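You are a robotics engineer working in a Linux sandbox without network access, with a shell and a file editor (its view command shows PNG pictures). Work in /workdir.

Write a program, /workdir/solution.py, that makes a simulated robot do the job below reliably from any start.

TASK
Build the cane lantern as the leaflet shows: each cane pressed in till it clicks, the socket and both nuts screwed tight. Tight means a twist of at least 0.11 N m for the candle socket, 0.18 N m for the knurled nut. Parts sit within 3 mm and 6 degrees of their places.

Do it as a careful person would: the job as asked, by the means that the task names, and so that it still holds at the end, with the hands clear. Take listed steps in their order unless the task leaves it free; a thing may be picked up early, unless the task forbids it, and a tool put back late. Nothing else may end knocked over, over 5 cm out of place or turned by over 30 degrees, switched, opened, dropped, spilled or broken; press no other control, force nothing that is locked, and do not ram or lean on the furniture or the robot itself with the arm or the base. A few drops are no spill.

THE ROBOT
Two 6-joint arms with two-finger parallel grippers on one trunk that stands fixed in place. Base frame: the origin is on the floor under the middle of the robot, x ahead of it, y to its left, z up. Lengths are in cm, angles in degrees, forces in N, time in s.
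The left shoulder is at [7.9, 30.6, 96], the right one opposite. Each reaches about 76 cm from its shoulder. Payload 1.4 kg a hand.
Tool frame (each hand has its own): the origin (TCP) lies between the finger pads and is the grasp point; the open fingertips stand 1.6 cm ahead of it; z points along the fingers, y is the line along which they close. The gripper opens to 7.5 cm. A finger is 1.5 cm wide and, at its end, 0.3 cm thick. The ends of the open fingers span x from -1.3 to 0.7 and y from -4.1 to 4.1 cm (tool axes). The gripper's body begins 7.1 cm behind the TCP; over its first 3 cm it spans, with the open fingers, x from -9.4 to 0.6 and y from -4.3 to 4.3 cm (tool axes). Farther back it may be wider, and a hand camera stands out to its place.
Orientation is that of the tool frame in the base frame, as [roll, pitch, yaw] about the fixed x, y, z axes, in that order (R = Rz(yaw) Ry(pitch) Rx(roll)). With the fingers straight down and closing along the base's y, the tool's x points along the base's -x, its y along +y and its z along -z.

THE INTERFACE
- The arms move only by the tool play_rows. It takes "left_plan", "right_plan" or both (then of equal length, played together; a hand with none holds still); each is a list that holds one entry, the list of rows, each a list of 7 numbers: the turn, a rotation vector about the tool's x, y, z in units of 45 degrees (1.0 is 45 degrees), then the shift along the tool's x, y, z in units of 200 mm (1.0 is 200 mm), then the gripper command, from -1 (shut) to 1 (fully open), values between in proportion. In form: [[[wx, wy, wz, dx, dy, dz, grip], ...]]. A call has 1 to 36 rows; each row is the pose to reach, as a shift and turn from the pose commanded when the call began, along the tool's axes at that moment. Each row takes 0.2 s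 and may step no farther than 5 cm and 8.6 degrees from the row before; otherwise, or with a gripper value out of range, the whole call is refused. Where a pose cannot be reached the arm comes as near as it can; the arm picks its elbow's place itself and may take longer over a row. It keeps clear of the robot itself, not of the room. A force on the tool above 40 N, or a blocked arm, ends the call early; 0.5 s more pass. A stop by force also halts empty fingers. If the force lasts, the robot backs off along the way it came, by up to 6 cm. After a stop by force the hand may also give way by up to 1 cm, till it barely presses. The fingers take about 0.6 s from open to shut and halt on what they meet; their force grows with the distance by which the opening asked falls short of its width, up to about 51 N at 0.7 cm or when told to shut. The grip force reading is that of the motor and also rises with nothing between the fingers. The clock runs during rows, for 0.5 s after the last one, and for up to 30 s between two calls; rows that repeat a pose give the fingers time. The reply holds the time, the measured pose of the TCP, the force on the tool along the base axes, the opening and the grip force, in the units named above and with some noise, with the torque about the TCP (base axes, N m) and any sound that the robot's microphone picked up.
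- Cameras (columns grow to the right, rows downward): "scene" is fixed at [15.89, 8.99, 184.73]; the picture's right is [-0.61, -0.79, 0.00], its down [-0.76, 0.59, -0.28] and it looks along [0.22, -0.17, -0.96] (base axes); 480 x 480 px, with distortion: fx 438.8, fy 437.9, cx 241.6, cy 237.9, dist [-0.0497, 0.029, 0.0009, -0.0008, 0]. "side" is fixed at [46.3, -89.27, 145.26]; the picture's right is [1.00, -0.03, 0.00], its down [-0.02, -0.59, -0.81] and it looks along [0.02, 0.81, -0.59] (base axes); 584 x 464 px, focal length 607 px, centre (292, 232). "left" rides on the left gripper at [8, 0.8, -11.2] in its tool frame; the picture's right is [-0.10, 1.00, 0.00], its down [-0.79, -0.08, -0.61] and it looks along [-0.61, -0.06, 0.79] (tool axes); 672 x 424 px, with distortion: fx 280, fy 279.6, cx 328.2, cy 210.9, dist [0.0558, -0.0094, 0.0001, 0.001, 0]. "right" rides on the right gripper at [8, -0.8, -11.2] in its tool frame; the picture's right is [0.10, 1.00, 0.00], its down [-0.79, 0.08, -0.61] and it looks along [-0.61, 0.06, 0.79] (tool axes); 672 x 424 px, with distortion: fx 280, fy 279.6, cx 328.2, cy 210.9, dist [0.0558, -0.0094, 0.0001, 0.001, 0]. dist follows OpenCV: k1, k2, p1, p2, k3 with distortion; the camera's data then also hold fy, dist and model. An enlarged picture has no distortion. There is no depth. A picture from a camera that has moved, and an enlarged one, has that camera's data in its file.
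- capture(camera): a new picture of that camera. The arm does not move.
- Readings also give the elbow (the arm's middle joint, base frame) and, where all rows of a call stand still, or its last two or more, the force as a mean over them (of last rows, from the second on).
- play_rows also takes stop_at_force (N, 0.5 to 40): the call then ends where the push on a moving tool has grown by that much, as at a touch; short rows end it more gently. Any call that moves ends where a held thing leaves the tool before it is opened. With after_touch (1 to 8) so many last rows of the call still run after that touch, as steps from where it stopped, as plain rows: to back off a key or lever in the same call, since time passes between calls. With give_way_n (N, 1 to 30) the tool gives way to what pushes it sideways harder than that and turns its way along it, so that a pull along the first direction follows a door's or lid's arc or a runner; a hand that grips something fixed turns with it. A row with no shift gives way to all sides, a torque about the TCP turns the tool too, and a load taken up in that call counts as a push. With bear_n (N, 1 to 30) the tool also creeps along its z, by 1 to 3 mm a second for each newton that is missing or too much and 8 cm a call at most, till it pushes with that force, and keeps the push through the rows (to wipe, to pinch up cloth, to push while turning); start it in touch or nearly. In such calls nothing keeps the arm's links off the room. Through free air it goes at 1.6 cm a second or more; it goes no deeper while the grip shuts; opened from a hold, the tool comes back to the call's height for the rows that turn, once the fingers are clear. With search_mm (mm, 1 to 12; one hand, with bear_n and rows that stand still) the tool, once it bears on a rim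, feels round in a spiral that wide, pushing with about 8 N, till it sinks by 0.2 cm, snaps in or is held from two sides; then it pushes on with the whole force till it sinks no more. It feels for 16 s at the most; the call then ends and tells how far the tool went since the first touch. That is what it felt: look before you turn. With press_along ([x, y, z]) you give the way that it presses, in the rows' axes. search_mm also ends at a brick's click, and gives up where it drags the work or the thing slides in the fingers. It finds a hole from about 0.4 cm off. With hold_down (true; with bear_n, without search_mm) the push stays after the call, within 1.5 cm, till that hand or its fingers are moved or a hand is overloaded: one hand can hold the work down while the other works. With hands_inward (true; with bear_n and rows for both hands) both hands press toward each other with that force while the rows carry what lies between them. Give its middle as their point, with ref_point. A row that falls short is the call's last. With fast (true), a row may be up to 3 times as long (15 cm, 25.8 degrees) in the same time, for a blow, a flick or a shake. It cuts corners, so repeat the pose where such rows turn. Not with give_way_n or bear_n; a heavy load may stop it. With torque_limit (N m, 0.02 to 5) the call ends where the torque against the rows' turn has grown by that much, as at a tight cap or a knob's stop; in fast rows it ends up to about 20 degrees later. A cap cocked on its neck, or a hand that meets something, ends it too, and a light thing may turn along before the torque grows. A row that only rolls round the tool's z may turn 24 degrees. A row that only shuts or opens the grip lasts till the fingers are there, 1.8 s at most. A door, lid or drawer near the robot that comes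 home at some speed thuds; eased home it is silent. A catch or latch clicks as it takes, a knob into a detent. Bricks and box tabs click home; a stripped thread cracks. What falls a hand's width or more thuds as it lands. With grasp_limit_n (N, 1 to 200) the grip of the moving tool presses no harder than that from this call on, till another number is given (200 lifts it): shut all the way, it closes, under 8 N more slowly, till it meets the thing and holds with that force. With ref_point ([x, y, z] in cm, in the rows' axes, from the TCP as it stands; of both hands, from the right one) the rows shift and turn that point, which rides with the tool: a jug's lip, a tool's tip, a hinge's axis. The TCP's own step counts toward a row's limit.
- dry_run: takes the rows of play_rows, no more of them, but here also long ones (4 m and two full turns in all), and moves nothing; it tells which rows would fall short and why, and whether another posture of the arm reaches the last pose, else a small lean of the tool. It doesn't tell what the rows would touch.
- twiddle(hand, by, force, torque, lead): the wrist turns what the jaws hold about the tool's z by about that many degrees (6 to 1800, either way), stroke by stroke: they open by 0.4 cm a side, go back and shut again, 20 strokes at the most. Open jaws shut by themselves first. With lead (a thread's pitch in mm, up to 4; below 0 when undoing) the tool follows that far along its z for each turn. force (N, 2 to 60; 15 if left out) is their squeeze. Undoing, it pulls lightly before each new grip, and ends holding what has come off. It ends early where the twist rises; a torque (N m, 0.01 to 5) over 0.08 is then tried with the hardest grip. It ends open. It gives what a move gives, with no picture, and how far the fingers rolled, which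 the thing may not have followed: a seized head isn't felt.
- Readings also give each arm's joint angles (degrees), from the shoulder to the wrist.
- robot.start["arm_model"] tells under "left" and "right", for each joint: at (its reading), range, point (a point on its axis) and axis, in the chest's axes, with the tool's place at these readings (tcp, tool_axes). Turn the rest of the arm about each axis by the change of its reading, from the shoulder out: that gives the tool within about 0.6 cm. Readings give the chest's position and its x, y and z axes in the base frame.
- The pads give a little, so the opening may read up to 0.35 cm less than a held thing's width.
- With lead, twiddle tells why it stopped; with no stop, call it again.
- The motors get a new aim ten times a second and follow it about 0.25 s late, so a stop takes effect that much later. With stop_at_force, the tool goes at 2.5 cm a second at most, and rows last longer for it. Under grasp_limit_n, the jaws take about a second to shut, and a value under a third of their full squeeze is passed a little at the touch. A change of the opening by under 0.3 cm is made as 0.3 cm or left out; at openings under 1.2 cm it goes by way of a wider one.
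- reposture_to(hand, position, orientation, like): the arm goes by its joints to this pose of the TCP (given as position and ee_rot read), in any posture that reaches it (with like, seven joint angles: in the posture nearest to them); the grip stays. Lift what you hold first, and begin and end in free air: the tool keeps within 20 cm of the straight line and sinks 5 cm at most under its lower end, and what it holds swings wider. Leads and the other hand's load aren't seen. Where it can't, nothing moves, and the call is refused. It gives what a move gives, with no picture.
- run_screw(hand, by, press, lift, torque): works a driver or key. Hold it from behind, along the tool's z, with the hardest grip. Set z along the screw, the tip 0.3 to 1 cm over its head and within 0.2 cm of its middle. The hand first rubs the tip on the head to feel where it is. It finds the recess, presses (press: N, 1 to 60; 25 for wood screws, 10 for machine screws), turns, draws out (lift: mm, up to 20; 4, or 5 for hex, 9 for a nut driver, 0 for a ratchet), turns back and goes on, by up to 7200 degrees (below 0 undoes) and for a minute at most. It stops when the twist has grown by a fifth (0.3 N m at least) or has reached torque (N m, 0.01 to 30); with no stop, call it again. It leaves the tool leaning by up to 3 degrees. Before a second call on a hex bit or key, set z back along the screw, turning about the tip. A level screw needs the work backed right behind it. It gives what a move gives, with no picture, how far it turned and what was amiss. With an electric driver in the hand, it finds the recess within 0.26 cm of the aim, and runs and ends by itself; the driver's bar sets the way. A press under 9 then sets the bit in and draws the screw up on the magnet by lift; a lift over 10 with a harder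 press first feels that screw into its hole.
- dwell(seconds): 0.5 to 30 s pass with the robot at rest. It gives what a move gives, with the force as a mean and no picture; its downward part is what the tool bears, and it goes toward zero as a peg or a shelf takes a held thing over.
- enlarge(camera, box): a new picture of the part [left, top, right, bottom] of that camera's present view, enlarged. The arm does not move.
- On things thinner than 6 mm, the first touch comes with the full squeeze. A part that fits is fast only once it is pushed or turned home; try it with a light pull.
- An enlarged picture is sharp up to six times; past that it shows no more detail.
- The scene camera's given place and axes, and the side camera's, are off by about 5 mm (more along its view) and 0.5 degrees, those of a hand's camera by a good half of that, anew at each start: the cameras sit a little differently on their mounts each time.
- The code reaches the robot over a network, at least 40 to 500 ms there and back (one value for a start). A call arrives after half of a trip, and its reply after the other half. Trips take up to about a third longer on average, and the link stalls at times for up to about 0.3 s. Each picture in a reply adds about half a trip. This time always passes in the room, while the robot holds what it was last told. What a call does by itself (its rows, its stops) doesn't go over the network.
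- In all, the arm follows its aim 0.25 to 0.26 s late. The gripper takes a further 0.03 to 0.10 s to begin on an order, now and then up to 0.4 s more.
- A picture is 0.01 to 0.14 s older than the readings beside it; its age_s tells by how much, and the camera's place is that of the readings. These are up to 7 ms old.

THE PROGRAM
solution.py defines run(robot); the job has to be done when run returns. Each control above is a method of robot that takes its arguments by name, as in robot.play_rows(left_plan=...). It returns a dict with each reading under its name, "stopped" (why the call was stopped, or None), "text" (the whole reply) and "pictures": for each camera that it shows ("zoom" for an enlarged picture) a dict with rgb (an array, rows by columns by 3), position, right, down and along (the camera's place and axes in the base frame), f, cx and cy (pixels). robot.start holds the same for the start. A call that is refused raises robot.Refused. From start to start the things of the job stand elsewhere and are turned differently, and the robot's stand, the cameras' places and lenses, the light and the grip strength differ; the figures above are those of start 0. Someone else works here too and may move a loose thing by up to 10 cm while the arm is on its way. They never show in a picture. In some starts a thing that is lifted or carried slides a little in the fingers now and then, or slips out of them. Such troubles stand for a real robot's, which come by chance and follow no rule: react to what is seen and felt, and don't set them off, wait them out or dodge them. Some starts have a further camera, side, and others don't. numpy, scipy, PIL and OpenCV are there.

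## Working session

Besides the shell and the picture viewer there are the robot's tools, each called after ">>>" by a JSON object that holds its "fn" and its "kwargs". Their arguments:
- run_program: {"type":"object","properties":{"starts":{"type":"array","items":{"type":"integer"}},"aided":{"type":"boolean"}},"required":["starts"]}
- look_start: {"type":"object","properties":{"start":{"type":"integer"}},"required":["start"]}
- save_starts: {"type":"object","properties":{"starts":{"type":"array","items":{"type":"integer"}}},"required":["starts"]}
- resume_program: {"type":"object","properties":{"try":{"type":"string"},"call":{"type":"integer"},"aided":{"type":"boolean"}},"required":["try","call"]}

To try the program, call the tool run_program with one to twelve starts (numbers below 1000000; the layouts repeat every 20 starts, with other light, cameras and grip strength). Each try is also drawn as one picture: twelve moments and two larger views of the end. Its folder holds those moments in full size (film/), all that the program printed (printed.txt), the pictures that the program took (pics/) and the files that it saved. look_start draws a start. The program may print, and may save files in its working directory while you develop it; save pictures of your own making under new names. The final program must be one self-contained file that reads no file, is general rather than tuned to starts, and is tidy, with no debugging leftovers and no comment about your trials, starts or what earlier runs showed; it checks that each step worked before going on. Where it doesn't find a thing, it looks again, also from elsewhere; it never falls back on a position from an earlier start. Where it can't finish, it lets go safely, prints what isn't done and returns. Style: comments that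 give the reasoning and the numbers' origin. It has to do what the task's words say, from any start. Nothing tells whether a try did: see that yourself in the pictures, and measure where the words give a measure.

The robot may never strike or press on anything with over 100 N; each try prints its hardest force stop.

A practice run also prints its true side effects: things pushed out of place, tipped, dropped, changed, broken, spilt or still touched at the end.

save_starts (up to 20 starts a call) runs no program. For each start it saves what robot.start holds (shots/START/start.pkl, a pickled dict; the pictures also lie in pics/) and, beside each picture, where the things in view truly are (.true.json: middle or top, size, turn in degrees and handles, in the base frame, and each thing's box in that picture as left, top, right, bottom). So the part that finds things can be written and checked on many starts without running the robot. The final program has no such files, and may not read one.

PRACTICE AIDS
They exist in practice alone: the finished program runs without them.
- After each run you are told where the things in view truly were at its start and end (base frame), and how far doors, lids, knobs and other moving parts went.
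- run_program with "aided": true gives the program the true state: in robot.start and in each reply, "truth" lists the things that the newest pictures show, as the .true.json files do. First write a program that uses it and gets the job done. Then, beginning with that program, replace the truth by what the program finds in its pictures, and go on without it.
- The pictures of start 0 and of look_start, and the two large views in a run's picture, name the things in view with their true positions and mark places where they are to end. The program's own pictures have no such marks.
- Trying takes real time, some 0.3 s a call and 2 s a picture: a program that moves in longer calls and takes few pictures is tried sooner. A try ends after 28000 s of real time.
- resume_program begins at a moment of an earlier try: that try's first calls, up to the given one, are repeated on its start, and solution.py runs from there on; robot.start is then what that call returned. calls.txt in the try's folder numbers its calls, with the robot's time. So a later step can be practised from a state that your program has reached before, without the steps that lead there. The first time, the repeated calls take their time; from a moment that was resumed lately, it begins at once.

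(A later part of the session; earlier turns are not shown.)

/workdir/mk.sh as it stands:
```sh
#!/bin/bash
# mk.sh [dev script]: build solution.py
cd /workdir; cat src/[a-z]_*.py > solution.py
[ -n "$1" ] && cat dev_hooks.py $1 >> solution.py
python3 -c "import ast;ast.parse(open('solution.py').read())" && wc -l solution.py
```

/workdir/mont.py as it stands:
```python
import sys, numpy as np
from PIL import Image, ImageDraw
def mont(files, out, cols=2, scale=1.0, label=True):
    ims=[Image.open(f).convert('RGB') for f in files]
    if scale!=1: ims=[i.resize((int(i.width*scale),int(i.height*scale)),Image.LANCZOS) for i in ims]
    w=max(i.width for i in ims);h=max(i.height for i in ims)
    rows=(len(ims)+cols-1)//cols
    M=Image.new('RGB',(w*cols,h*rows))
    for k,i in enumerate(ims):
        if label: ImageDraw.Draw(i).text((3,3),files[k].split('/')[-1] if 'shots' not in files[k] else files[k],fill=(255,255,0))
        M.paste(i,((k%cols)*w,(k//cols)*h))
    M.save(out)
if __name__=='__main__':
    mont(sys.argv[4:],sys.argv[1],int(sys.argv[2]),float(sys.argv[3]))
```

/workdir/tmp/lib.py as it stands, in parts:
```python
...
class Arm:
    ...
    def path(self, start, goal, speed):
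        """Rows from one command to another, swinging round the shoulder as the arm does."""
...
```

>>> {"fn": "run_program", "kwargs": {"starts": [155,153,159,163,152,157]}}

```text
start 155: the program ran to its end; ended at 325 s after 167 calls; force stops 0; side effects: none; picture: runs/055_start155/film.png
truly, at the start (base frame, cm): lantern foot middle [45.6, 2.1, 79.0], turned -86.0 degrees; short candle middle [57.8, -1.1, 75.9], turned -176.0 degrees; lantern glass middle [63.0, -8.2, 77.8], turned 113.0 degrees; lantern ring middle [44.0, 20.0, 74.7], turned -90.0 degrees; candle socket middle [54.0, -18.3, 75.5], turned 49.0 degrees; lantern cane middle [39.5, 33.0, 78.7], turned -90.0 degrees; lantern cane middle [43.3, 33.0, 78.7], turned -90.0 degrees; lantern cane middle [47.1, 33.0, 78.7], turned -90.0 degrees; lantern cane middle [50.9, 33.0, 78.7], turned -90.0 degrees; lantern cane middle [54.7, 33.0, 78.7], turned -90.0 degrees; lantern cane middle [58.5, 33.0, 78.7], turned -90.0 degrees; lantern cane middle [39.5, -29.0, 78.7], turned -90.0 degrees; lantern cane middle [43.3, -29.0, 78.7], turned -90.0 degrees; lantern cane middle [47.1, -29.0, 78.7], turned -90.0 degrees; lantern cane middle [50.9, -29.0, 78.7], turned -90.0 degrees; lantern cane middle [54.7, -29.0, 78.7], turned -90.0 degrees
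truly, at the end (base frame, cm): lantern foot middle [38.9, -7.5, 79.0], turned -163.0 degrees; short candle middle [57.8, -1.1, 75.9], turned -176.0 degrees; lantern glass middle [63.0, -8.2, 77.8], turned 113.0 degrees; lantern ring middle [44.0, 20.0, 74.7], turned -90.0 degrees; candle socket middle [54.0, -18.3, 75.5], turned 49.0 degrees; lantern cane middle [39.5, 33.0, 78.7], turned -90.0 degrees; lantern cane middle [43.3, 33.0, 78.7], turned -90.0 degrees; lantern cane middle [47.1, 33.0, 78.7], turned -90.0 degrees; lantern cane middle [50.9, 33.0, 78.7], turned -90.0 degrees; lantern cane middle [54.7, 33.0, 78.7], turned -90.0 degrees; lantern cane middle [58.5, 33.0, 78.7], turned -90.0 degrees; lantern cane middle [39.5, -29.0, 78.7], turned -90.0 degrees; lantern cane middle [43.3, -29.0, 78.7], turned -90.0 degrees; lantern cane middle [47.1, -29.0, 78.7], turned -90.0 degrees; lantern cane middle [50.9, -29.0, 78.7], turned -90.0 degrees; lantern cane middle [54.7, -29.0, 78.7], turned -90.0 degrees
TEST none nut 1
Setback at nut 1: the nut 1 is held off centre.
None

start 153: the program ran to its end; ended at 249 s after 145 calls; force stops 0; side effects: none; picture: runs/055_start153/film.png
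truly, at the start (base frame, cm): lantern foot middle [35.6, 12.0, 79.0], turned 0.0 degrees; short candle middle [52.3, -19.0, 75.9], turned 100.0 degrees; lantern glass middle [56.4, -27.8, 77.8], turned 36.0 degrees; lantern ring middle [34.3, 29.8, 74.7], turned -88.0 degrees; candle socket middle [30.6, -9.1, 75.5], turned 91.0 degrees; lantern cane middle [29.5, 43.0, 78.7], turned -90.0 degrees; lantern cane middle [33.3, 43.0, 78.7], turned -90.0 degrees; lantern cane middle [37.1, 43.0, 78.7], turned -90.0 degrees; lantern cane middle [40.9, 43.0, 78.7], turned -90.0 degrees; lantern cane middle [44.7, 43.0, 78.7], turned -90.0 degrees; lantern cane middle [48.5, 43.0, 78.7], turned -90.0 degrees; lantern cane middle [29.5, -19.0, 78.7], turned -90.0 degrees; lantern cane middle [33.3, -19.0, 78.7], turned -90.0 degrees; lantern cane middle [37.1, -19.0, 78.7], turned -90.0 degrees; lantern cane middle [40.9, -19.0, 78.7], turned -90.0 degrees; lantern cane middle [44.7, -19.0, 78.7], turned -90.0 degrees
truly, at the end (base frame, cm): lantern foot middle [35.6, 12.0, 79.0], turned 0.0 degrees; short candle middle [52.3, -19.0, 75.9], turned 100.0 degrees; lantern glass middle [56.4, -27.8, 77.8], turned 36.0 degrees; lantern ring middle [34.3, 29.8, 74.7], turned -88.0 degrees; candle socket middle [30.6, -9.1, 75.5], turned 91.0 degrees; lantern cane middle [29.5, 43.0, 78.7], turned -90.0 degrees; lantern cane middle [33.3, 43.0, 78.7], turned -90.0 degrees; lantern cane middle [37.1, 43.0, 78.7], turned -90.0 degrees; lantern cane middle [40.9, 43.0, 78.7], turned -90.0 degrees; lantern cane middle [44.7, 43.0, 78.7], turned -90.0 degrees; lantern cane middle [48.5, 43.0, 78.7], turned -90.0 degrees; lantern cane middle [29.5, -19.0, 78.7], turned -90.0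 degrees; lantern cane middle [33.3, -19.0, 78.7], turned -90.0 degrees; lantern cane middle [37.1, -19.0, 78.7], turned -90.0 degrees; lantern cane middle [40.9, -19.0, 78.7], turned -90.0 degrees; lantern cane middle [44.7, -19.0, 78.7], turned -90.0 degrees
TEST pick nut 1
Setback at nut 1: the nut 1 is held off centre.
None

start 159: the program ran to its end; ended at 376 s after 186 calls; force stops 0; side effects: none; picture: runs/055_start159/film.png
truly, at the start (base frame, cm): lantern foot middle [51.1, 8.8, 79.0], turned -160.0 degrees; short candle middle [27.4, -24.3, 75.9], turned 18.0 degrees; lantern glass middle [28.4, 17.9, 77.8], turned 21.0 degrees; lantern ring middle [36.7, 30.9, 74.7], turned -89.0 degrees; candle socket middle [56.8, -13.8, 75.5], turned 115.0 degrees; lantern cane middle [29.5, 43.0, 78.7], turned -90.0 degrees; lantern cane middle [33.3, 43.0, 78.7], turned -90.0 degrees; lantern cane middle [37.1, 43.0, 78.7], turned -90.0 degrees; lantern cane middle [40.9, 43.0, 78.7], turned -90.0 degrees; lantern cane middle [44.7, 43.0, 78.7], turned -90.0 degrees; lantern cane middle [48.5, 43.0, 78.7], turned -90.0 degrees; lantern cane middle [29.5, -19.0, 78.7], turned -90.0 degrees; lantern cane middle [33.3, -19.0, 78.7], turned -90.0 degrees; lantern cane middle [37.1, -19.0, 78.7], turned -90.0 degrees; lantern cane middle [40.9, -19.0, 78.7], turned -90.0 degrees; lantern cane middle [44.7, -19.0, 78.7], turned -90.0 degrees
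truly, at the end (base frame, cm): lantern foot middle [36.0, 3.5, 79.0], turned 179.0 degrees; short candle middle [27.4, -24.3, 75.9], turned 18.0 degrees; lantern glass middle [28.4, 17.9, 77.8], turned 21.0 degrees; lantern ring middle [36.7, 30.9, 74.7], turned -89.0 degrees; candle socket middle [56.8, -13.8, 75.5], turned 115.0 degrees; lantern cane middle [29.5, 43.0, 78.7], turned -90.0 degrees; lantern cane middle [33.3, 43.0, 78.7], turned -90.0 degrees; lantern cane middle [37.1, 43.0, 78.7], turned -90.0 degrees; lantern cane middle [40.9, 43.0, 78.7], turned -90.0 degrees; lantern cane middle [44.7, 43.0, 78.7], turned -90.0 degrees; lantern cane middle [48.5, 43.0, 78.7], turned -90.0 degrees; lantern cane middle [29.5, -19.0, 78.7], turned -90.0 degrees; lantern cane middle [33.3, -19.0, 78.7], turned -90.0 degrees; lantern cane middle [37.1, -19.0, 78.7], turned -90.0 degrees; lantern cane middle [40.9, -19.0, 78.7], turned -90.0 degrees; lantern cane middle [44.7, -19.0, 78.7], turned -90.0 degrees
TEST blind nut 1
Setback at nut 1: the nut 1 has gone down beside its thread.
None

start 163: the program ran to its end; ended at 379 s after 202 calls; force stops 0; side effects: none; picture: runs/055_start163/film.png
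truly, at the start (base frame, cm): lantern foot middle [50.3, -11.6, 79.0], turned -107.0 degrees; short candle middle [28.7, -7.9, 75.9], turned 103.0 degrees; lantern glass middle [48.3, -30.0, 77.8], turned 99.0 degrees; lantern ring middle [44.7, 10.2, 74.7], turned -81.0 degrees; candle socket middle [30.9, -22.6, 75.5], turned -147.0 degrees; lantern cane middle [34.5, 23.0, 78.7], turned -90.0 degrees; lantern cane middle [38.3, 23.0, 78.7], turned -90.0 degrees; lantern cane middle [42.1, 23.0, 78.7], turned -90.0 degrees; lantern cane middle [45.9, 23.0, 78.7], turned -90.0 degrees; lantern cane middle [49.7, 23.0, 78.7], turned -90.0 degrees; lantern cane middle [53.5, 23.0, 78.7], turned -90.0 degrees; lantern cane middle [34.5, -39.0, 78.7], turned -90.0 degrees; lantern cane middle [38.3, -39.0, 78.7], turned -90.0 degrees; lantern cane middle [42.1, -39.0, 78.7], turned -90.0 degrees; lantern cane middle [45.9, -39.0, 78.7], turned -90.0 degrees; lantern cane middle [49.7, -39.0, 78.7], turned -90.0 degrees
truly, at the end (base frame, cm): lantern foot middle [36.4, 5.5, 79.0], turned 0.0 degrees; short candle middle [28.7, -7.9, 75.9], turned 103.0 degrees; lantern glass middle [48.3, -30.0, 77.8], turned 99.0 degrees; lantern ring middle [55.7, 9.3, 74.7], turned -81.0 degrees; candle socket middle [36.4, 5.5, 77.7], turned -89.0 degrees; lantern cane middle [34.5, 23.0, 78.7], turned -90.0 degrees; lantern cane middle [38.3, 23.0, 78.7], turned -90.0 degrees; lantern cane middle [42.1, 23.0, 78.7], turned -90.0 degrees; lantern cane middle [45.9, 23.0, 78.7], turned -90.0 degrees; lantern cane middle [49.7, 23.0, 78.7], turned -90.0 degrees; lantern cane middle [53.5, 23.0, 78.7], turned -90.0 degrees; lantern cane middle [34.5, -39.0, 78.7], turned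 -90.0 degrees; lantern cane middle [38.3, -39.0, 78.7], turned -90.0 degrees; lantern cane middle [42.1, -39.0, 78.7], turned -90.0 degrees; lantern cane middle [45.9, -39.0, 78.7], turned -90.0 degrees; lantern cane middle [49.7, -39.0, 78.7], turned -90.0 degrees
TEST pick socket
Setback at socket: the socket is held off centre.
None

start 152: the program ran to its end; ended at 248 s after 138 calls; force stops 0; side effects: none; picture: runs/055_start152/film.png
truly, at the start (base frame, cm): lantern foot middle [53.4, -2.8, 79.0], turned -178.0 degrees; short candle middle [49.9, -25.8, 75.9], turned 125.0 degrees; lantern glass middle [38.1, -20.3, 77.8], turned -146.0 degrees; lantern ring middle [46.1, 16.3, 74.7], turned -84.0 degrees; candle socket middle [50.1, -18.9, 75.5], turned 53.0 degrees; lantern cane middle [34.5, 28.0, 78.7], turned -90.0 degrees; lantern cane middle [38.3, 28.0, 78.7], turned -90.0 degrees; lantern cane middle [42.1, 28.0, 78.7], turned -90.0 degrees; lantern cane middle [45.9, 28.0, 78.7], turned -90.0 degrees; lantern cane middle [49.7, 28.0, 78.7], turned -90.0 degrees; lantern cane middle [53.5, 28.0, 78.7], turned -90.0 degrees; lantern cane middle [34.5, -34.0, 78.7], turned -90.0 degrees; lantern cane middle [38.3, -34.0, 78.7], turned -90.0 degrees; lantern cane middle [42.1, -34.0, 78.7], turned -90.0 degrees; lantern cane middle [45.9, -34.0, 78.7], turned -90.0 degrees; lantern cane middle [49.7, -34.0, 78.7], turned -90.0 degrees
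truly, at the end (base frame, cm): lantern foot middle [35.6, -7.4, 79.0], turned 179.0 degrees; short candle middle [49.9, -25.8, 75.9], turned 125.0 degrees; lantern glass middle [38.1, -20.3, 77.8], turned -146.0 degrees; lantern ring middle [46.1, 16.3, 74.7], turned -84.0 degrees; candle socket middle [35.6, -7.4, 77.7], turned 44.0 degrees; lantern cane middle [34.5, 28.0, 78.7], turned -90.0 degrees; lantern cane middle [38.3, 28.0, 78.7], turned -90.0 degrees; lantern cane middle [42.1, 28.0, 78.7], turned -90.0 degrees; lantern cane middle [45.9, 28.0, 78.7], turned -90.0 degrees; lantern cane middle [49.7, 28.0, 78.7], turned -90.0 degrees; lantern cane middle [53.5, 28.0, 78.7], turned -90.0 degrees; lantern cane middle [34.5, -34.0, 78.7], turned -90.0 degrees; lantern cane middle [38.3, -34.0, 78.7], turned -90.0 degrees; lantern cane middle [42.1, -34.0, 78.7], turned -90.0 degrees; lantern cane middle [45.9, -34.0, 78.7], turned -90.0 degrees; lantern cane middle [49.7, -34.0, 78.7], turned -90.0 degrees
TEST blind socket
None

start 157: the program ran to its end; ended at 384 s after 174 calls; force stops 0; side effects: none; picture: runs/055_start157/film.png
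truly, at the start (base frame, cm): lantern foot middle [47.9, 1.2, 79.0], turned -99.0 degrees; short candle middle [71.7, 7.4, 75.9], turned -56.0 degrees; lantern glass middle [51.4, -17.5, 77.8], turned 70.0 degrees; lantern ring middle [42.4, 20.7, 74.7], turned -84.0 degrees; candle socket middle [37.6, -14.4, 75.5], turned -128.0 degrees; lantern cane middle [39.5, 33.0, 78.7], turned -90.0 degrees; lantern cane middle [43.3, 33.0, 78.7], turned -90.0 degrees; lantern cane middle [47.1, 33.0, 78.7], turned -90.0 degrees; lantern cane middle [50.9, 33.0, 78.7], turned -90.0 degrees; lantern cane middle [54.7, 33.0, 78.7], turned -90.0 degrees; lantern cane middle [58.5, 33.0, 78.7], turned -90.0 degrees; lantern cane middle [39.5, -29.0, 78.7], turned -90.0 degrees; lantern cane middle [43.3, -29.0, 78.7], turned -90.0 degrees; lantern cane middle [47.1, -29.0, 78.7], turned -90.0 degrees; lantern cane middle [50.9, -29.0, 78.7], turned -90.0 degrees; lantern cane middle [54.7, -29.0, 78.7], turned -90.0 degrees
truly, at the end (base frame, cm): lantern foot middle [42.1, 3.1, 79.0], turned -92.0 degrees; short candle middle [71.7, 7.4, 75.9], turned -56.0 degrees; lantern glass middle [51.4, -17.5, 77.8], turned 70.0 degrees; lantern ring middle [42.4, 20.7, 74.7], turned -84.0 degrees; candle socket middle [37.6, -14.4, 75.5], turned -128.0 degrees; lantern cane middle [39.5, 33.0, 78.7], turned -90.0 degrees; lantern cane middle [43.3, 33.0, 78.7], turned -90.0 degrees; lantern cane middle [47.1, 33.0, 78.7], turned -90.0 degrees; lantern cane middle [50.9, 33.0, 78.7], turned -90.0 degrees; lantern cane middle [54.7, 33.0, 78.7], turned -90.0 degrees; lantern cane middle [58.5, 33.0, 78.7], turned -90.0 degrees; lantern cane middle [39.5, -29.0, 78.7], turned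 -90.0 degrees; lantern cane middle [43.3, -29.0, 78.7], turned -90.0 degrees; lantern cane middle [47.1, -29.0, 78.7], turned -90.0 degrees; lantern cane middle [50.9, -29.0, 78.7], turned -90.0 degrees; lantern cane middle [54.7, -29.0, 78.7], turned -90.0 degrees
TEST pick nut 2
Setback at nut 2: the nut 2 is not where it was.
None
```

```bash
cd /workdir && awk '/TEST/{p=1} p' runs/055_start155/log.txt | cut -c1-200 | head -110
```

```text
[92 179s] TEST none nut 1
[95 191s]    fit f0095_68.jpg r1.3 sup 0.94 n 48 step [ 0.38  0.26  0.25 -0.01  0.   -0.  ]
[95 191s]   spot nut 1 [61.16 27.86 74.04] yaw -0.0 tilt 0.0 
[95 191s] approach> left nut 1 [60.82 27.81 75.95] heading 7 lean 20
[98 200s]    fit f0098_69.jpg r1.3 sup 0.98 n 42 step [-1.37  0.04 -0.86  0.01  0.02  0.  ]
[98 200s]   spot nut 1 [59.79 27.9  72.94] yaw 0.0 tilt 0.0 
[100 203s]   steer z 76.16 miss [ 0.17  0.03  0.25 -0.17 -0.28 -0.12]
[101 204s]   steer z 75.16 miss [-0.02  0.05  0.09 -0.17 -0.19 -0.12]
[102 206s]   steer z 74.56 miss [-0.01  0.03  0.24 -0.19 -0.1  -0.12]
[103 207s]   steer z 74.16 miss [ 0.    0.04  0.58 -0.1  -0.09 -0.08]
[104 208s]   steer z 74.16 miss [-0.02  0.04  0.54  0.09  0.02 -0.01]
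[105 209s]   steer z 74.16 miss [-0.    0.03  0.54  0.08  0.02 -0.01]
[106 210s]   steer z 74.16 miss [ 0.    0.03  0.52  0.08  0.02 -0.01]
[107 211s]   steer z 74.16 miss [-0.01  0.03  0.5   0.09  0.02 -0.01]
[108 212s]   grip (0, 30) width 2.45
[109 215s] lower_into> left nut 1 [31.77 -8.89 84.95] heading -29 lean 20
[109 215s]   stand_off shift [ 6.  21.  -4.6] low 7.0
[109 215s]    carry nut 1 top 6.8 to [37.92 12.03]
[111 220s]    fit f0111_70.jpg r1.3 sup 0.00 n 24 step [-0.16  0.03 -0.06 -0.03 -0.27  0.03]
[111 220s]    fit f0111_71.jpg r1.3 sup 0.00 n 11 step [-1.06  0.02 -0.61 -0.02 -1.45  0.02]
[112 220s]    fit f0112_72.jpg r1.3 sup 1.00 n 15 step [-1.58 -0.02 -0.37 -0.04 -2.2   0.03]
[112 220s]   look_in_hand nut 1 [39.14 11.43 81.4 ] yaw -36.6 tilt 1.7 pinch [-1.01 -0.02  1.78] mid -0.01 
[112 220s] recover> SETBACK Setback('the nut 1 is held off centre') [('right', None, 3.2, None), ('left', 'nut 1', 2.45, None)] attempt>fit_nut>fit>lower_into>
[113 221s]   grip (0,) width 2.45
[113 221s]    carry nut 1 top 7.5 to [58.28 27.73]
[116 228s]    fit f0116_73.jpg r1.3 sup 1.00 n 17 step [ 0.06  0.01 -0.07 -0.03 -0.91  0.01]
[116 228s]    fit f0116_74.jpg r1.3 sup 1.00 n 16 step [ 0.06  0.   -0.07 -0.03 -1.13  0.01]
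[116 228s]   look_in_hand nut 1 [59.75 27.79 76.15] yaw -0.4 tilt 1.4 pinch [-0.97 -0.02  1.7 ] mid -0.01 
[117 229s]   steer z 74.79 miss [ 0.09 -0.01  0.13 -0.01 -0.3  -0.17]
[118 230s]   steer z 74.38 miss [ 0.14 -0.08  0.28 -0.01 -0.4  -0.17]
[119 231s]   steer z 74.06 miss [ 0.01 -0.06  0.08  0.08 -0.2  -0.14]
[120 233s]   steer z 73.74 miss [ 0.01 -0.04  0.35  0.07 -0.2  -0.14]
[121 234s]   steer z 73.99 miss [ 0.03 -0.05  0.13 -0.08 -0.21 -0.03]
[122 235s]   grip (4.0,) width 3.96
[125 241s]    fit f0125_75.jpg r1.3 sup 0.96 n 48 step [ 0.06 -0.05  0.24 -0.   -0.   -0.  ]
[125 241s]   spot nut 1 [59.89 27.76 74.03] yaw -0.2 tilt 0.0 
[125 241s] approach> left nut 1 [59.55 27.71 75.95] heading 7 lean 20
[128 251s]    fit f0128_76.jpg r1.3 sup 0.98 n 41 step [-0.08 -0.1   0.29  0.01 -0.01 -0.  ]
[128 251s]   spot nut 1 [59.81 27.65 74.08] yaw -0.2 tilt 0.0 
[130 254s]   steer z 77.30 miss [ 0.13  0.07  0.21 -0.38 -0.37 -0.4 ]
[131 255s]   steer z 76.30 miss [ 0.03  0.06  0.12  0.13 -0.28  0.26]
[132 256s]   steer z 75.70 miss [ 0.1   0.04  0.16  0.12 -0.28  0.16]
[133 257s]   steer z 75.30 miss [-0.02 -0.06 -0.1  -0.01  0.11 -0.07]
[134 259s]   grip (0, 30) width 2.45
[135 261s] lower_into> left nut 1 [31.77 -8.89 84.95] heading -29 lean 20
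[135 261s]   stand_off shift [ 6.  21.  -4.6] low 7.0
[135 261s]    carry nut 1 top 6.8 to [37.71 12.16]
[137 266s]    fit f0137_77.jpg r1.3 sup 1.00 n 15 step [ 0.08 -0.01 -0.01 -0.05 -0.83  0.04]
[137 266s]    fit f0137_78.jpg r1.3 sup 1.00 n 16 step [ 0.07 -0.01 -0.    0.   -1.51  0.  ]
[137 266s]   look_in_hand nut 1 [37.91 12.16 80.62] yaw -36.8 tilt 0.5 pinch [ 0.2  -0.02  1.57] mid -0.02 
[138 266s]    fit f0138_79.jpg r7.8 sup 0.96 n 540 step [-0.13  0.41  0.12 -0.21 -0.01  1.81]
[138 266s]   spot foot [37.81 -7.03 73.91] yaw 17.3 tilt 0.2 
[138 266s]    carry nut 1 top 12.1 to [31.6  -8.66]
[141 272s]    fit f0141_80.jpg r7.8 sup 0.96 n 518 step [-0.   -0.16  0.06 -0.34  0.16  0.35]
[141 272s]   spot foot [37.85 -7.19 73.85] yaw 17.7 tilt 0.4 
[142 274s]   steer z 84.97 miss [ 0.14  0.05  0.22 -0.34 -0.    0.1 ]
[143 275s]   steer z 84.67 miss [-0.03 -0.06  0.14 -0.34 -0.02 -0.01]
[144 275s]    fit f0144_81.jpg r7.8 sup 0.97 n 497 step [-0.05 -0.01  0.04 -0.33  0.21  0.04]
[144 275s]   spot foot [37.81 -7.21 73.83] yaw 17.7 tilt 0.4 
[145 276s]   steer z 84.46 miss [-0.18 -0.07 -0.3   0.21 -0.03  0.06]
[146 277s]   steer z 84.46 miss [-0.14 -0.05 -0.3   0.13  0.03  0.03]
[147 278s]   steer z 84.18 miss [-0.03  0.01 -0.06  0.08 -0.05  0.03]
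[148 279s]   steer z 83.90 miss [-0.   -0.04  0.17  0.03 -0.13  0.03]
[149 280s]   steer z 83.62 miss [-0.01 -0.06  0.38 -0.1  -0.18  0.09]
[150 282s]   press 3 z 83.90 miss [-0.09 -0.04  0.06 -0.11 -0.15 -0.21] F [0.3, 0.2, 1.9]
[151 284s]   steer z 85.16 miss [-0.14  0.22 -0.43  0.55  0.4  -0.19]
[151 284s]   sounded nut 1 [-0.08 -0.01  0.14]
[152 285s]   steer z 84.56 miss [ 0.1   0.33  0.09  0.13  0.03 -0.17]
[153 286s]   steer z 84.21 miss [ 0.22  0.07  0.45 -0.37 -0.25 -0.17]
[154 287s]   steer z 84.21 miss [ 0.07  0.04  0.12 -0.32 -0.17 -0.27]
[155 288s]   steer z 83.88 miss [-0.07  0.07 -0.05  0.25  0.38  0.01]
[156 290s]   steer z 83.55 miss [0.01 0.14 0.07 0.38 0.4  0.14]
[157 291s]   steer z 83.22 miss [-0.05  0.06  0.4   0.3   0.45  0.11]
[157 291s]   sink nut 1 0.76
[157 291s]   lower_into height 0.76
[158 294s]   turn z 84.59 0-68 7 lag 0.2 off [-0.02  0.2  -0.18] M 0.05
[159 297s]   turn z 84.61 68-90 7 lag 0.3 off [-0.06  0.18 -0.16] M 0.03
[160 299s]   steer z 83.45 miss [ 0.08 -0.05  0.15 -0.1  -0.15  0.07]
[161 300s]   grip (4.0,) width 3.96
[163 302s]   after nut 1  
[166 317s]    fit f0166_82.jpg r7.8 sup 0.99 n 484 step [ 0.11  0.19  0.04 -0.08  0.01 -0.03]
[166 317s]   spot foot [37.85 -7.   73.83] yaw 17.7 tilt 0.1 
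```

```bash
cd /workdir && for s in 153 159 163 152 157; do echo "== $s"; awk '/TEST/{p=1} p' runs/055_start$s/log.txt | grep "SETBACK\|look_in_hand\|sink\|sounded\|turn \|spot nut\|spot socket\|grip (0" | cut -c1-170; done; python3 - <<'E'
import glob,os,sys
sys.path.insert(0,'/workdir')
from mont import mont
fs=[]
for d in sorted(glob.glob('/workdir/runs/055_*')):
    fs.append(sorted(glob.glob(d+'/pics/*_zoom.png'),key=lambda f:int(os.path.basename(f).split('_')[0]))[-1])
print(fs);mont(fs,'/workdir/tmp/m.png',3,0.8)
E
```

```text
== 153
[62 121s]   spot nut 1 [49.63 11.44 73.85] yaw 0.0 tilt 0.0 
[65 131s]   spot nut 1 [49.55 11.39 73.9 ] yaw -0.0 tilt 0.0 
[71 139s]   grip (0, 30) width 2.43
[75 144s]   look_in_hand nut 1 [48.48  7.04 76.64] yaw 44.5 tilt 0.8 pinch [-1.31  0.01  1.47] mid 0.00 
[75 144s] recover> SETBACK Setback('the nut 1 is held off centre') [('right', None, 7.5, None), ('left', 'nut 1', 2.43, None)] attempt>fit_nut>fit>lower_into>
[76 146s]   grip (0,) width 2.43
[79 150s]   look_in_hand nut 1 [48.24 11.46 75.95] yaw 0.1 tilt 0.5 pinch [-1.28  0.01  1.41] mid 0.01 
[90 166s]   spot nut 1 [48.3  11.24 73.85] yaw 0.1 tilt 0.0 
[93 176s]   spot nut 1 [48.25 11.34 73.92] yaw 0.1 tilt 0.0 
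[100 185s]   grip (0, 30) width 2.5
[103 190s]   look_in_hand nut 1 [44.45  0.13 76.4 ] yaw 60.1 tilt 0.5 pinch [-0.06 -0.01  1.36] mid 0.00 
[118 207s]   sounded nut 1 [-0. -0.  0.]
[129 219s]   sink nut 1 0.94
[136 226s]   sink nut 1 0.76
[137 231s]   turn z 84.40 0-68 7 lag 0.4 off [ 0.04 -0.03 -0.12] M 0.05
[138 234s]   turn z 84.35 68-128 7 lag 0.4 off [ 0.09 -0.01 -0.17] M 0.04
== 159
[88 189s]   spot nut 1 [51.28 48.78 73.89] yaw 0.0 tilt 0.0 
[91 199s]   spot nut 1 [51.2  48.62 74.03] yaw 0.0 tilt 0.0 
[97 209s]   grip (0, 30) width 2.5
[101 222s]   look_in_hand nut 1 [ 36.01 -11.39  77.5 ] yaw -0.4 tilt 0.4 pinch [0.05 0.05 1.59] mid 0.02 
[114 242s]   sounded nut 1 [-0.03 -0.    0.05]
[122 251s]   sink nut 1 0.02
[122 251s] recover> SETBACK Setback('the nut 1 has gone down beside its thread') [('right', None, 7.5, None), ('left', 'nut 1', 2.5, None)] attempt>fit_nut>fit>lower_into
[123 253s]   grip (0,) width 2.5
[126 262s]   look_in_hand nut 1 [51.13 48.77 77.48] yaw 0.4 tilt 1.9 pinch [0.02 0.04 1.64] mid 0.03 
[136 279s]   spot nut 1 [51.27 48.64 74.05] yaw 0.2 tilt 0.0 
[139 290s]   spot nut 1 [51.23 48.78 74.03] yaw 0.2 tilt 0.0 
[145 299s]   grip (0, 30) width 2.5
[149 313s]   look_in_hand nut 1 [ 36.15 -11.18  77.63] yaw 0.8 tilt 0.5 pinch [0.01 0.05 1.46] mid 0.04 
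[163 334s]   sounded nut 1 [-0.01 -0.    0.01]
[171 345s]   sink nut 1 0.95
[177 353s]   sink nut 1 0.81
[178 357s]   turn z 84.83 0-68 7 lag 0.5 off [-0.02  0.1  -0.1 ] M 0.10
[179 360s]   turn z 84.76 68-120 7 lag 0.8 off [ 0.03  0.13 -0.18] M 0.11
== 163
[121 242s]   spot socket [ 30.4  -22.96  73.97] yaw 0.0 tilt 0.0 
[124 250s]   spot socket [ 30.48 -22.58  73.94] yaw -0.0 tilt 0.1 
[130 259s]   grip (0, 30) width 2.78
[134 266s]   look_in_hand socket [ 34.86 -11.13  77.23] yaw 97.0 tilt 2.4 pinch [-1.26  0.03  1.69] mid 0.01 
[134 266s] recover> SETBACK Setback('the socket is held off centre') [('right', 'socket', 2.75, None), ('left', None, 4.61, None)] attempt>fit>lower_into>
[135 267s]   grip (0,) width 2.75
[138 273s]   look_in_hand socket [ 29.37 -22.87  76.02] yaw 0.3 tilt 0.4 pinch [-1.21  0.01  1.6 ] mid 0.01 
[148 288s]   spot socket [ 29.3  -23.16  73.97] yaw -0.0 tilt 0.0 
[151 297s]   spot socket [ 29.39 -22.78  73.92] yaw -0.0 tilt 0.1 
[157 305s]   grip (0, 30) width 2.78
[160 312s]   look_in_hand socket [ 32.44 -12.2   77.08] yaw 97.3 tilt 0.8 pinch [0.03 0.03 1.44] mid 0.02 
[173 328s]   sounded socket [ 0.   -0.   -0.01]
[183 339s]   sink socket 0.74
[193 351s]   sink socket 0.34
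[194 354s]   turn z 77.62 0-38 7 lag 1.0 off [-0.17  0.05 -0.2 ] M 0.07
== 152
[96 180s]   spot socket [ 50.08 -18.96  73.76] yaw 0.0 tilt 0.1 
[99 190s]   spot socket [ 50.12 -18.98  73.77] yaw -0.0 tilt 0.1 
[105 198s]   grip (0, 30) width 2.83
[108 204s]   look_in_hand socket [50.76 -7.12 76.91] yaw 97.2 tilt 0.6 pinch [ 0.1  -0.03  1.55] mid -0.01 
[121 221s]   sounded socket [-0.02  0.    0.05]
[129 229s]   sink socket -0.11
[130 232s]   turn z 78.62 0-68 7 lag 0.7 off [-0.22  0.17 -0.41] M 0.08
[131 234s]   turn z 78.61 68-105 7 lag 0.4 off [-0.13  0.09 -0.43] M 0.04
== 157
[97 222s]   spot nut 2 [65.83 -9.48 73.7 ] yaw 0.0 tilt 0.0 
[99 230s]   spot nut 2 [65.8  -9.47 73.72] yaw 0.0 tilt 0.0 
[102 240s]   spot nut 2 [65.62 -9.4  73.62] yaw 0.0 tilt 0.0 
[108 251s]   grip (0, 30) width 0.0
[108 251s] recover> SETBACK Lost('the nut 2 is not where it was') [('right', 'nut 2', 0.0, None), ('left', None, 3.23, None)] attempt>fit_nut>fit>fetch>shift>take>close_o
[122 274s]   spot nut 2 [36.06 -5.47 73.93] yaw -0.0 tilt 0.1 
[124 278s]   spot nut 2 [36.14 -5.51 73.94] yaw -0.0 tilt 0.1 
[128 298s]   spot nut 2 [35.99 -5.35 74.25] yaw -0.0 tilt 0.0 
[134 307s]   grip (0, 30) width 2.45
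[137 315s]   look_in_hand nut 2 [37.2  -8.15 80.82] yaw 82.3 tilt 0.1 pinch [ 0.03 -0.05  1.48] mid -0.03 
[150 336s]   sounded nut 2 [-0.04 -0.01  0.07]
[159 350s]   sink nut 2 0.99
[165 359s]   sink nut 2 0.80
[166 364s]   turn z 84.59 0-68 7 lag 0.8 off [ 0.06 -0.05 -0.07] M 0.05
[167 366s]   turn z 84.55 68-120 7 lag 0.4 off [-0.03 -0.06 -0.11] M 0.03
['/workdir/runs/055_start152/pics/165_zoom.png', '/workdir/runs/055_start153/pics/171_zoom.png', '/workdir/runs/055_start155/pics/198_zoom.png', '/workdir/runs/055_start157/pics/205_zoom.png', '/workdir/runs/055_start159/pics/218_zoom.png', '/workdir/runs/055_start163/pics/234_zoom.png']
```

View /workdir/tmp/m.png

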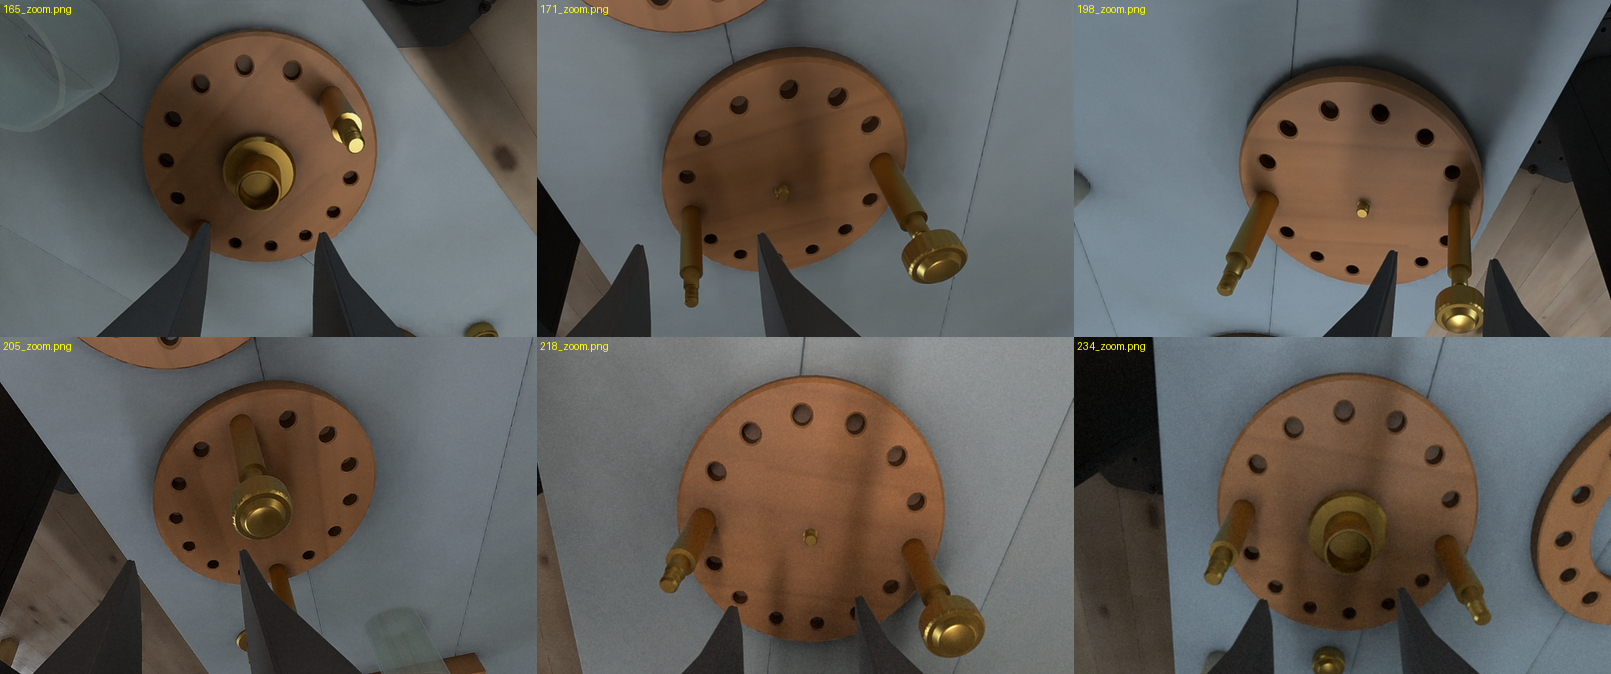

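```bash
cd /workdir && ls src && bash mk.sh && md5sum solution.py && awk 'length>120' solution.py | head && wc -l solution.py && diff -r tmp/src_054 src
```

```text
a_geom.py
b_parts.py
c_view.py
d_fit.py
e_arm.py
f_survey.py
g_bench.py
h_hands.py
i_build.py
2175 solution.py
c172d754677140443762fc1974d8a2e9  solution.py
2175 solution.py
diff -r tmp/src_054/h_hands.py src/h_hands.py
189a190,192
>         if fit.support < 0.55:  # it may lie partly outside so close a picture
>             farther = Fit(arm.look(carried(guess, arm.load.hull(3.0))), shape, guess, SLID, 2.5, about)
>             wide = max(wide, farther, key=lambda each: each.support * each.count)
196d198
<         return fit.support
303a306,308
>             # A part is screwed about the middle of the pads, which reach 0.8 to either side of it.
>             if fitting.twist and flat_distance(carried(arm.pose, PINCH), (arm.pose @ arm.held)[:3, 3]) > 0.8:
>                 raise Setback('the %s is held off centre' % arm.name)
315a321,322
>                 if fitting.twist and height < fitting.rest - 0.5:  # nothing bears it, so it would fall if let go
>                     raise Setback('the %s has gone down beside its thread' % arm.name)
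```

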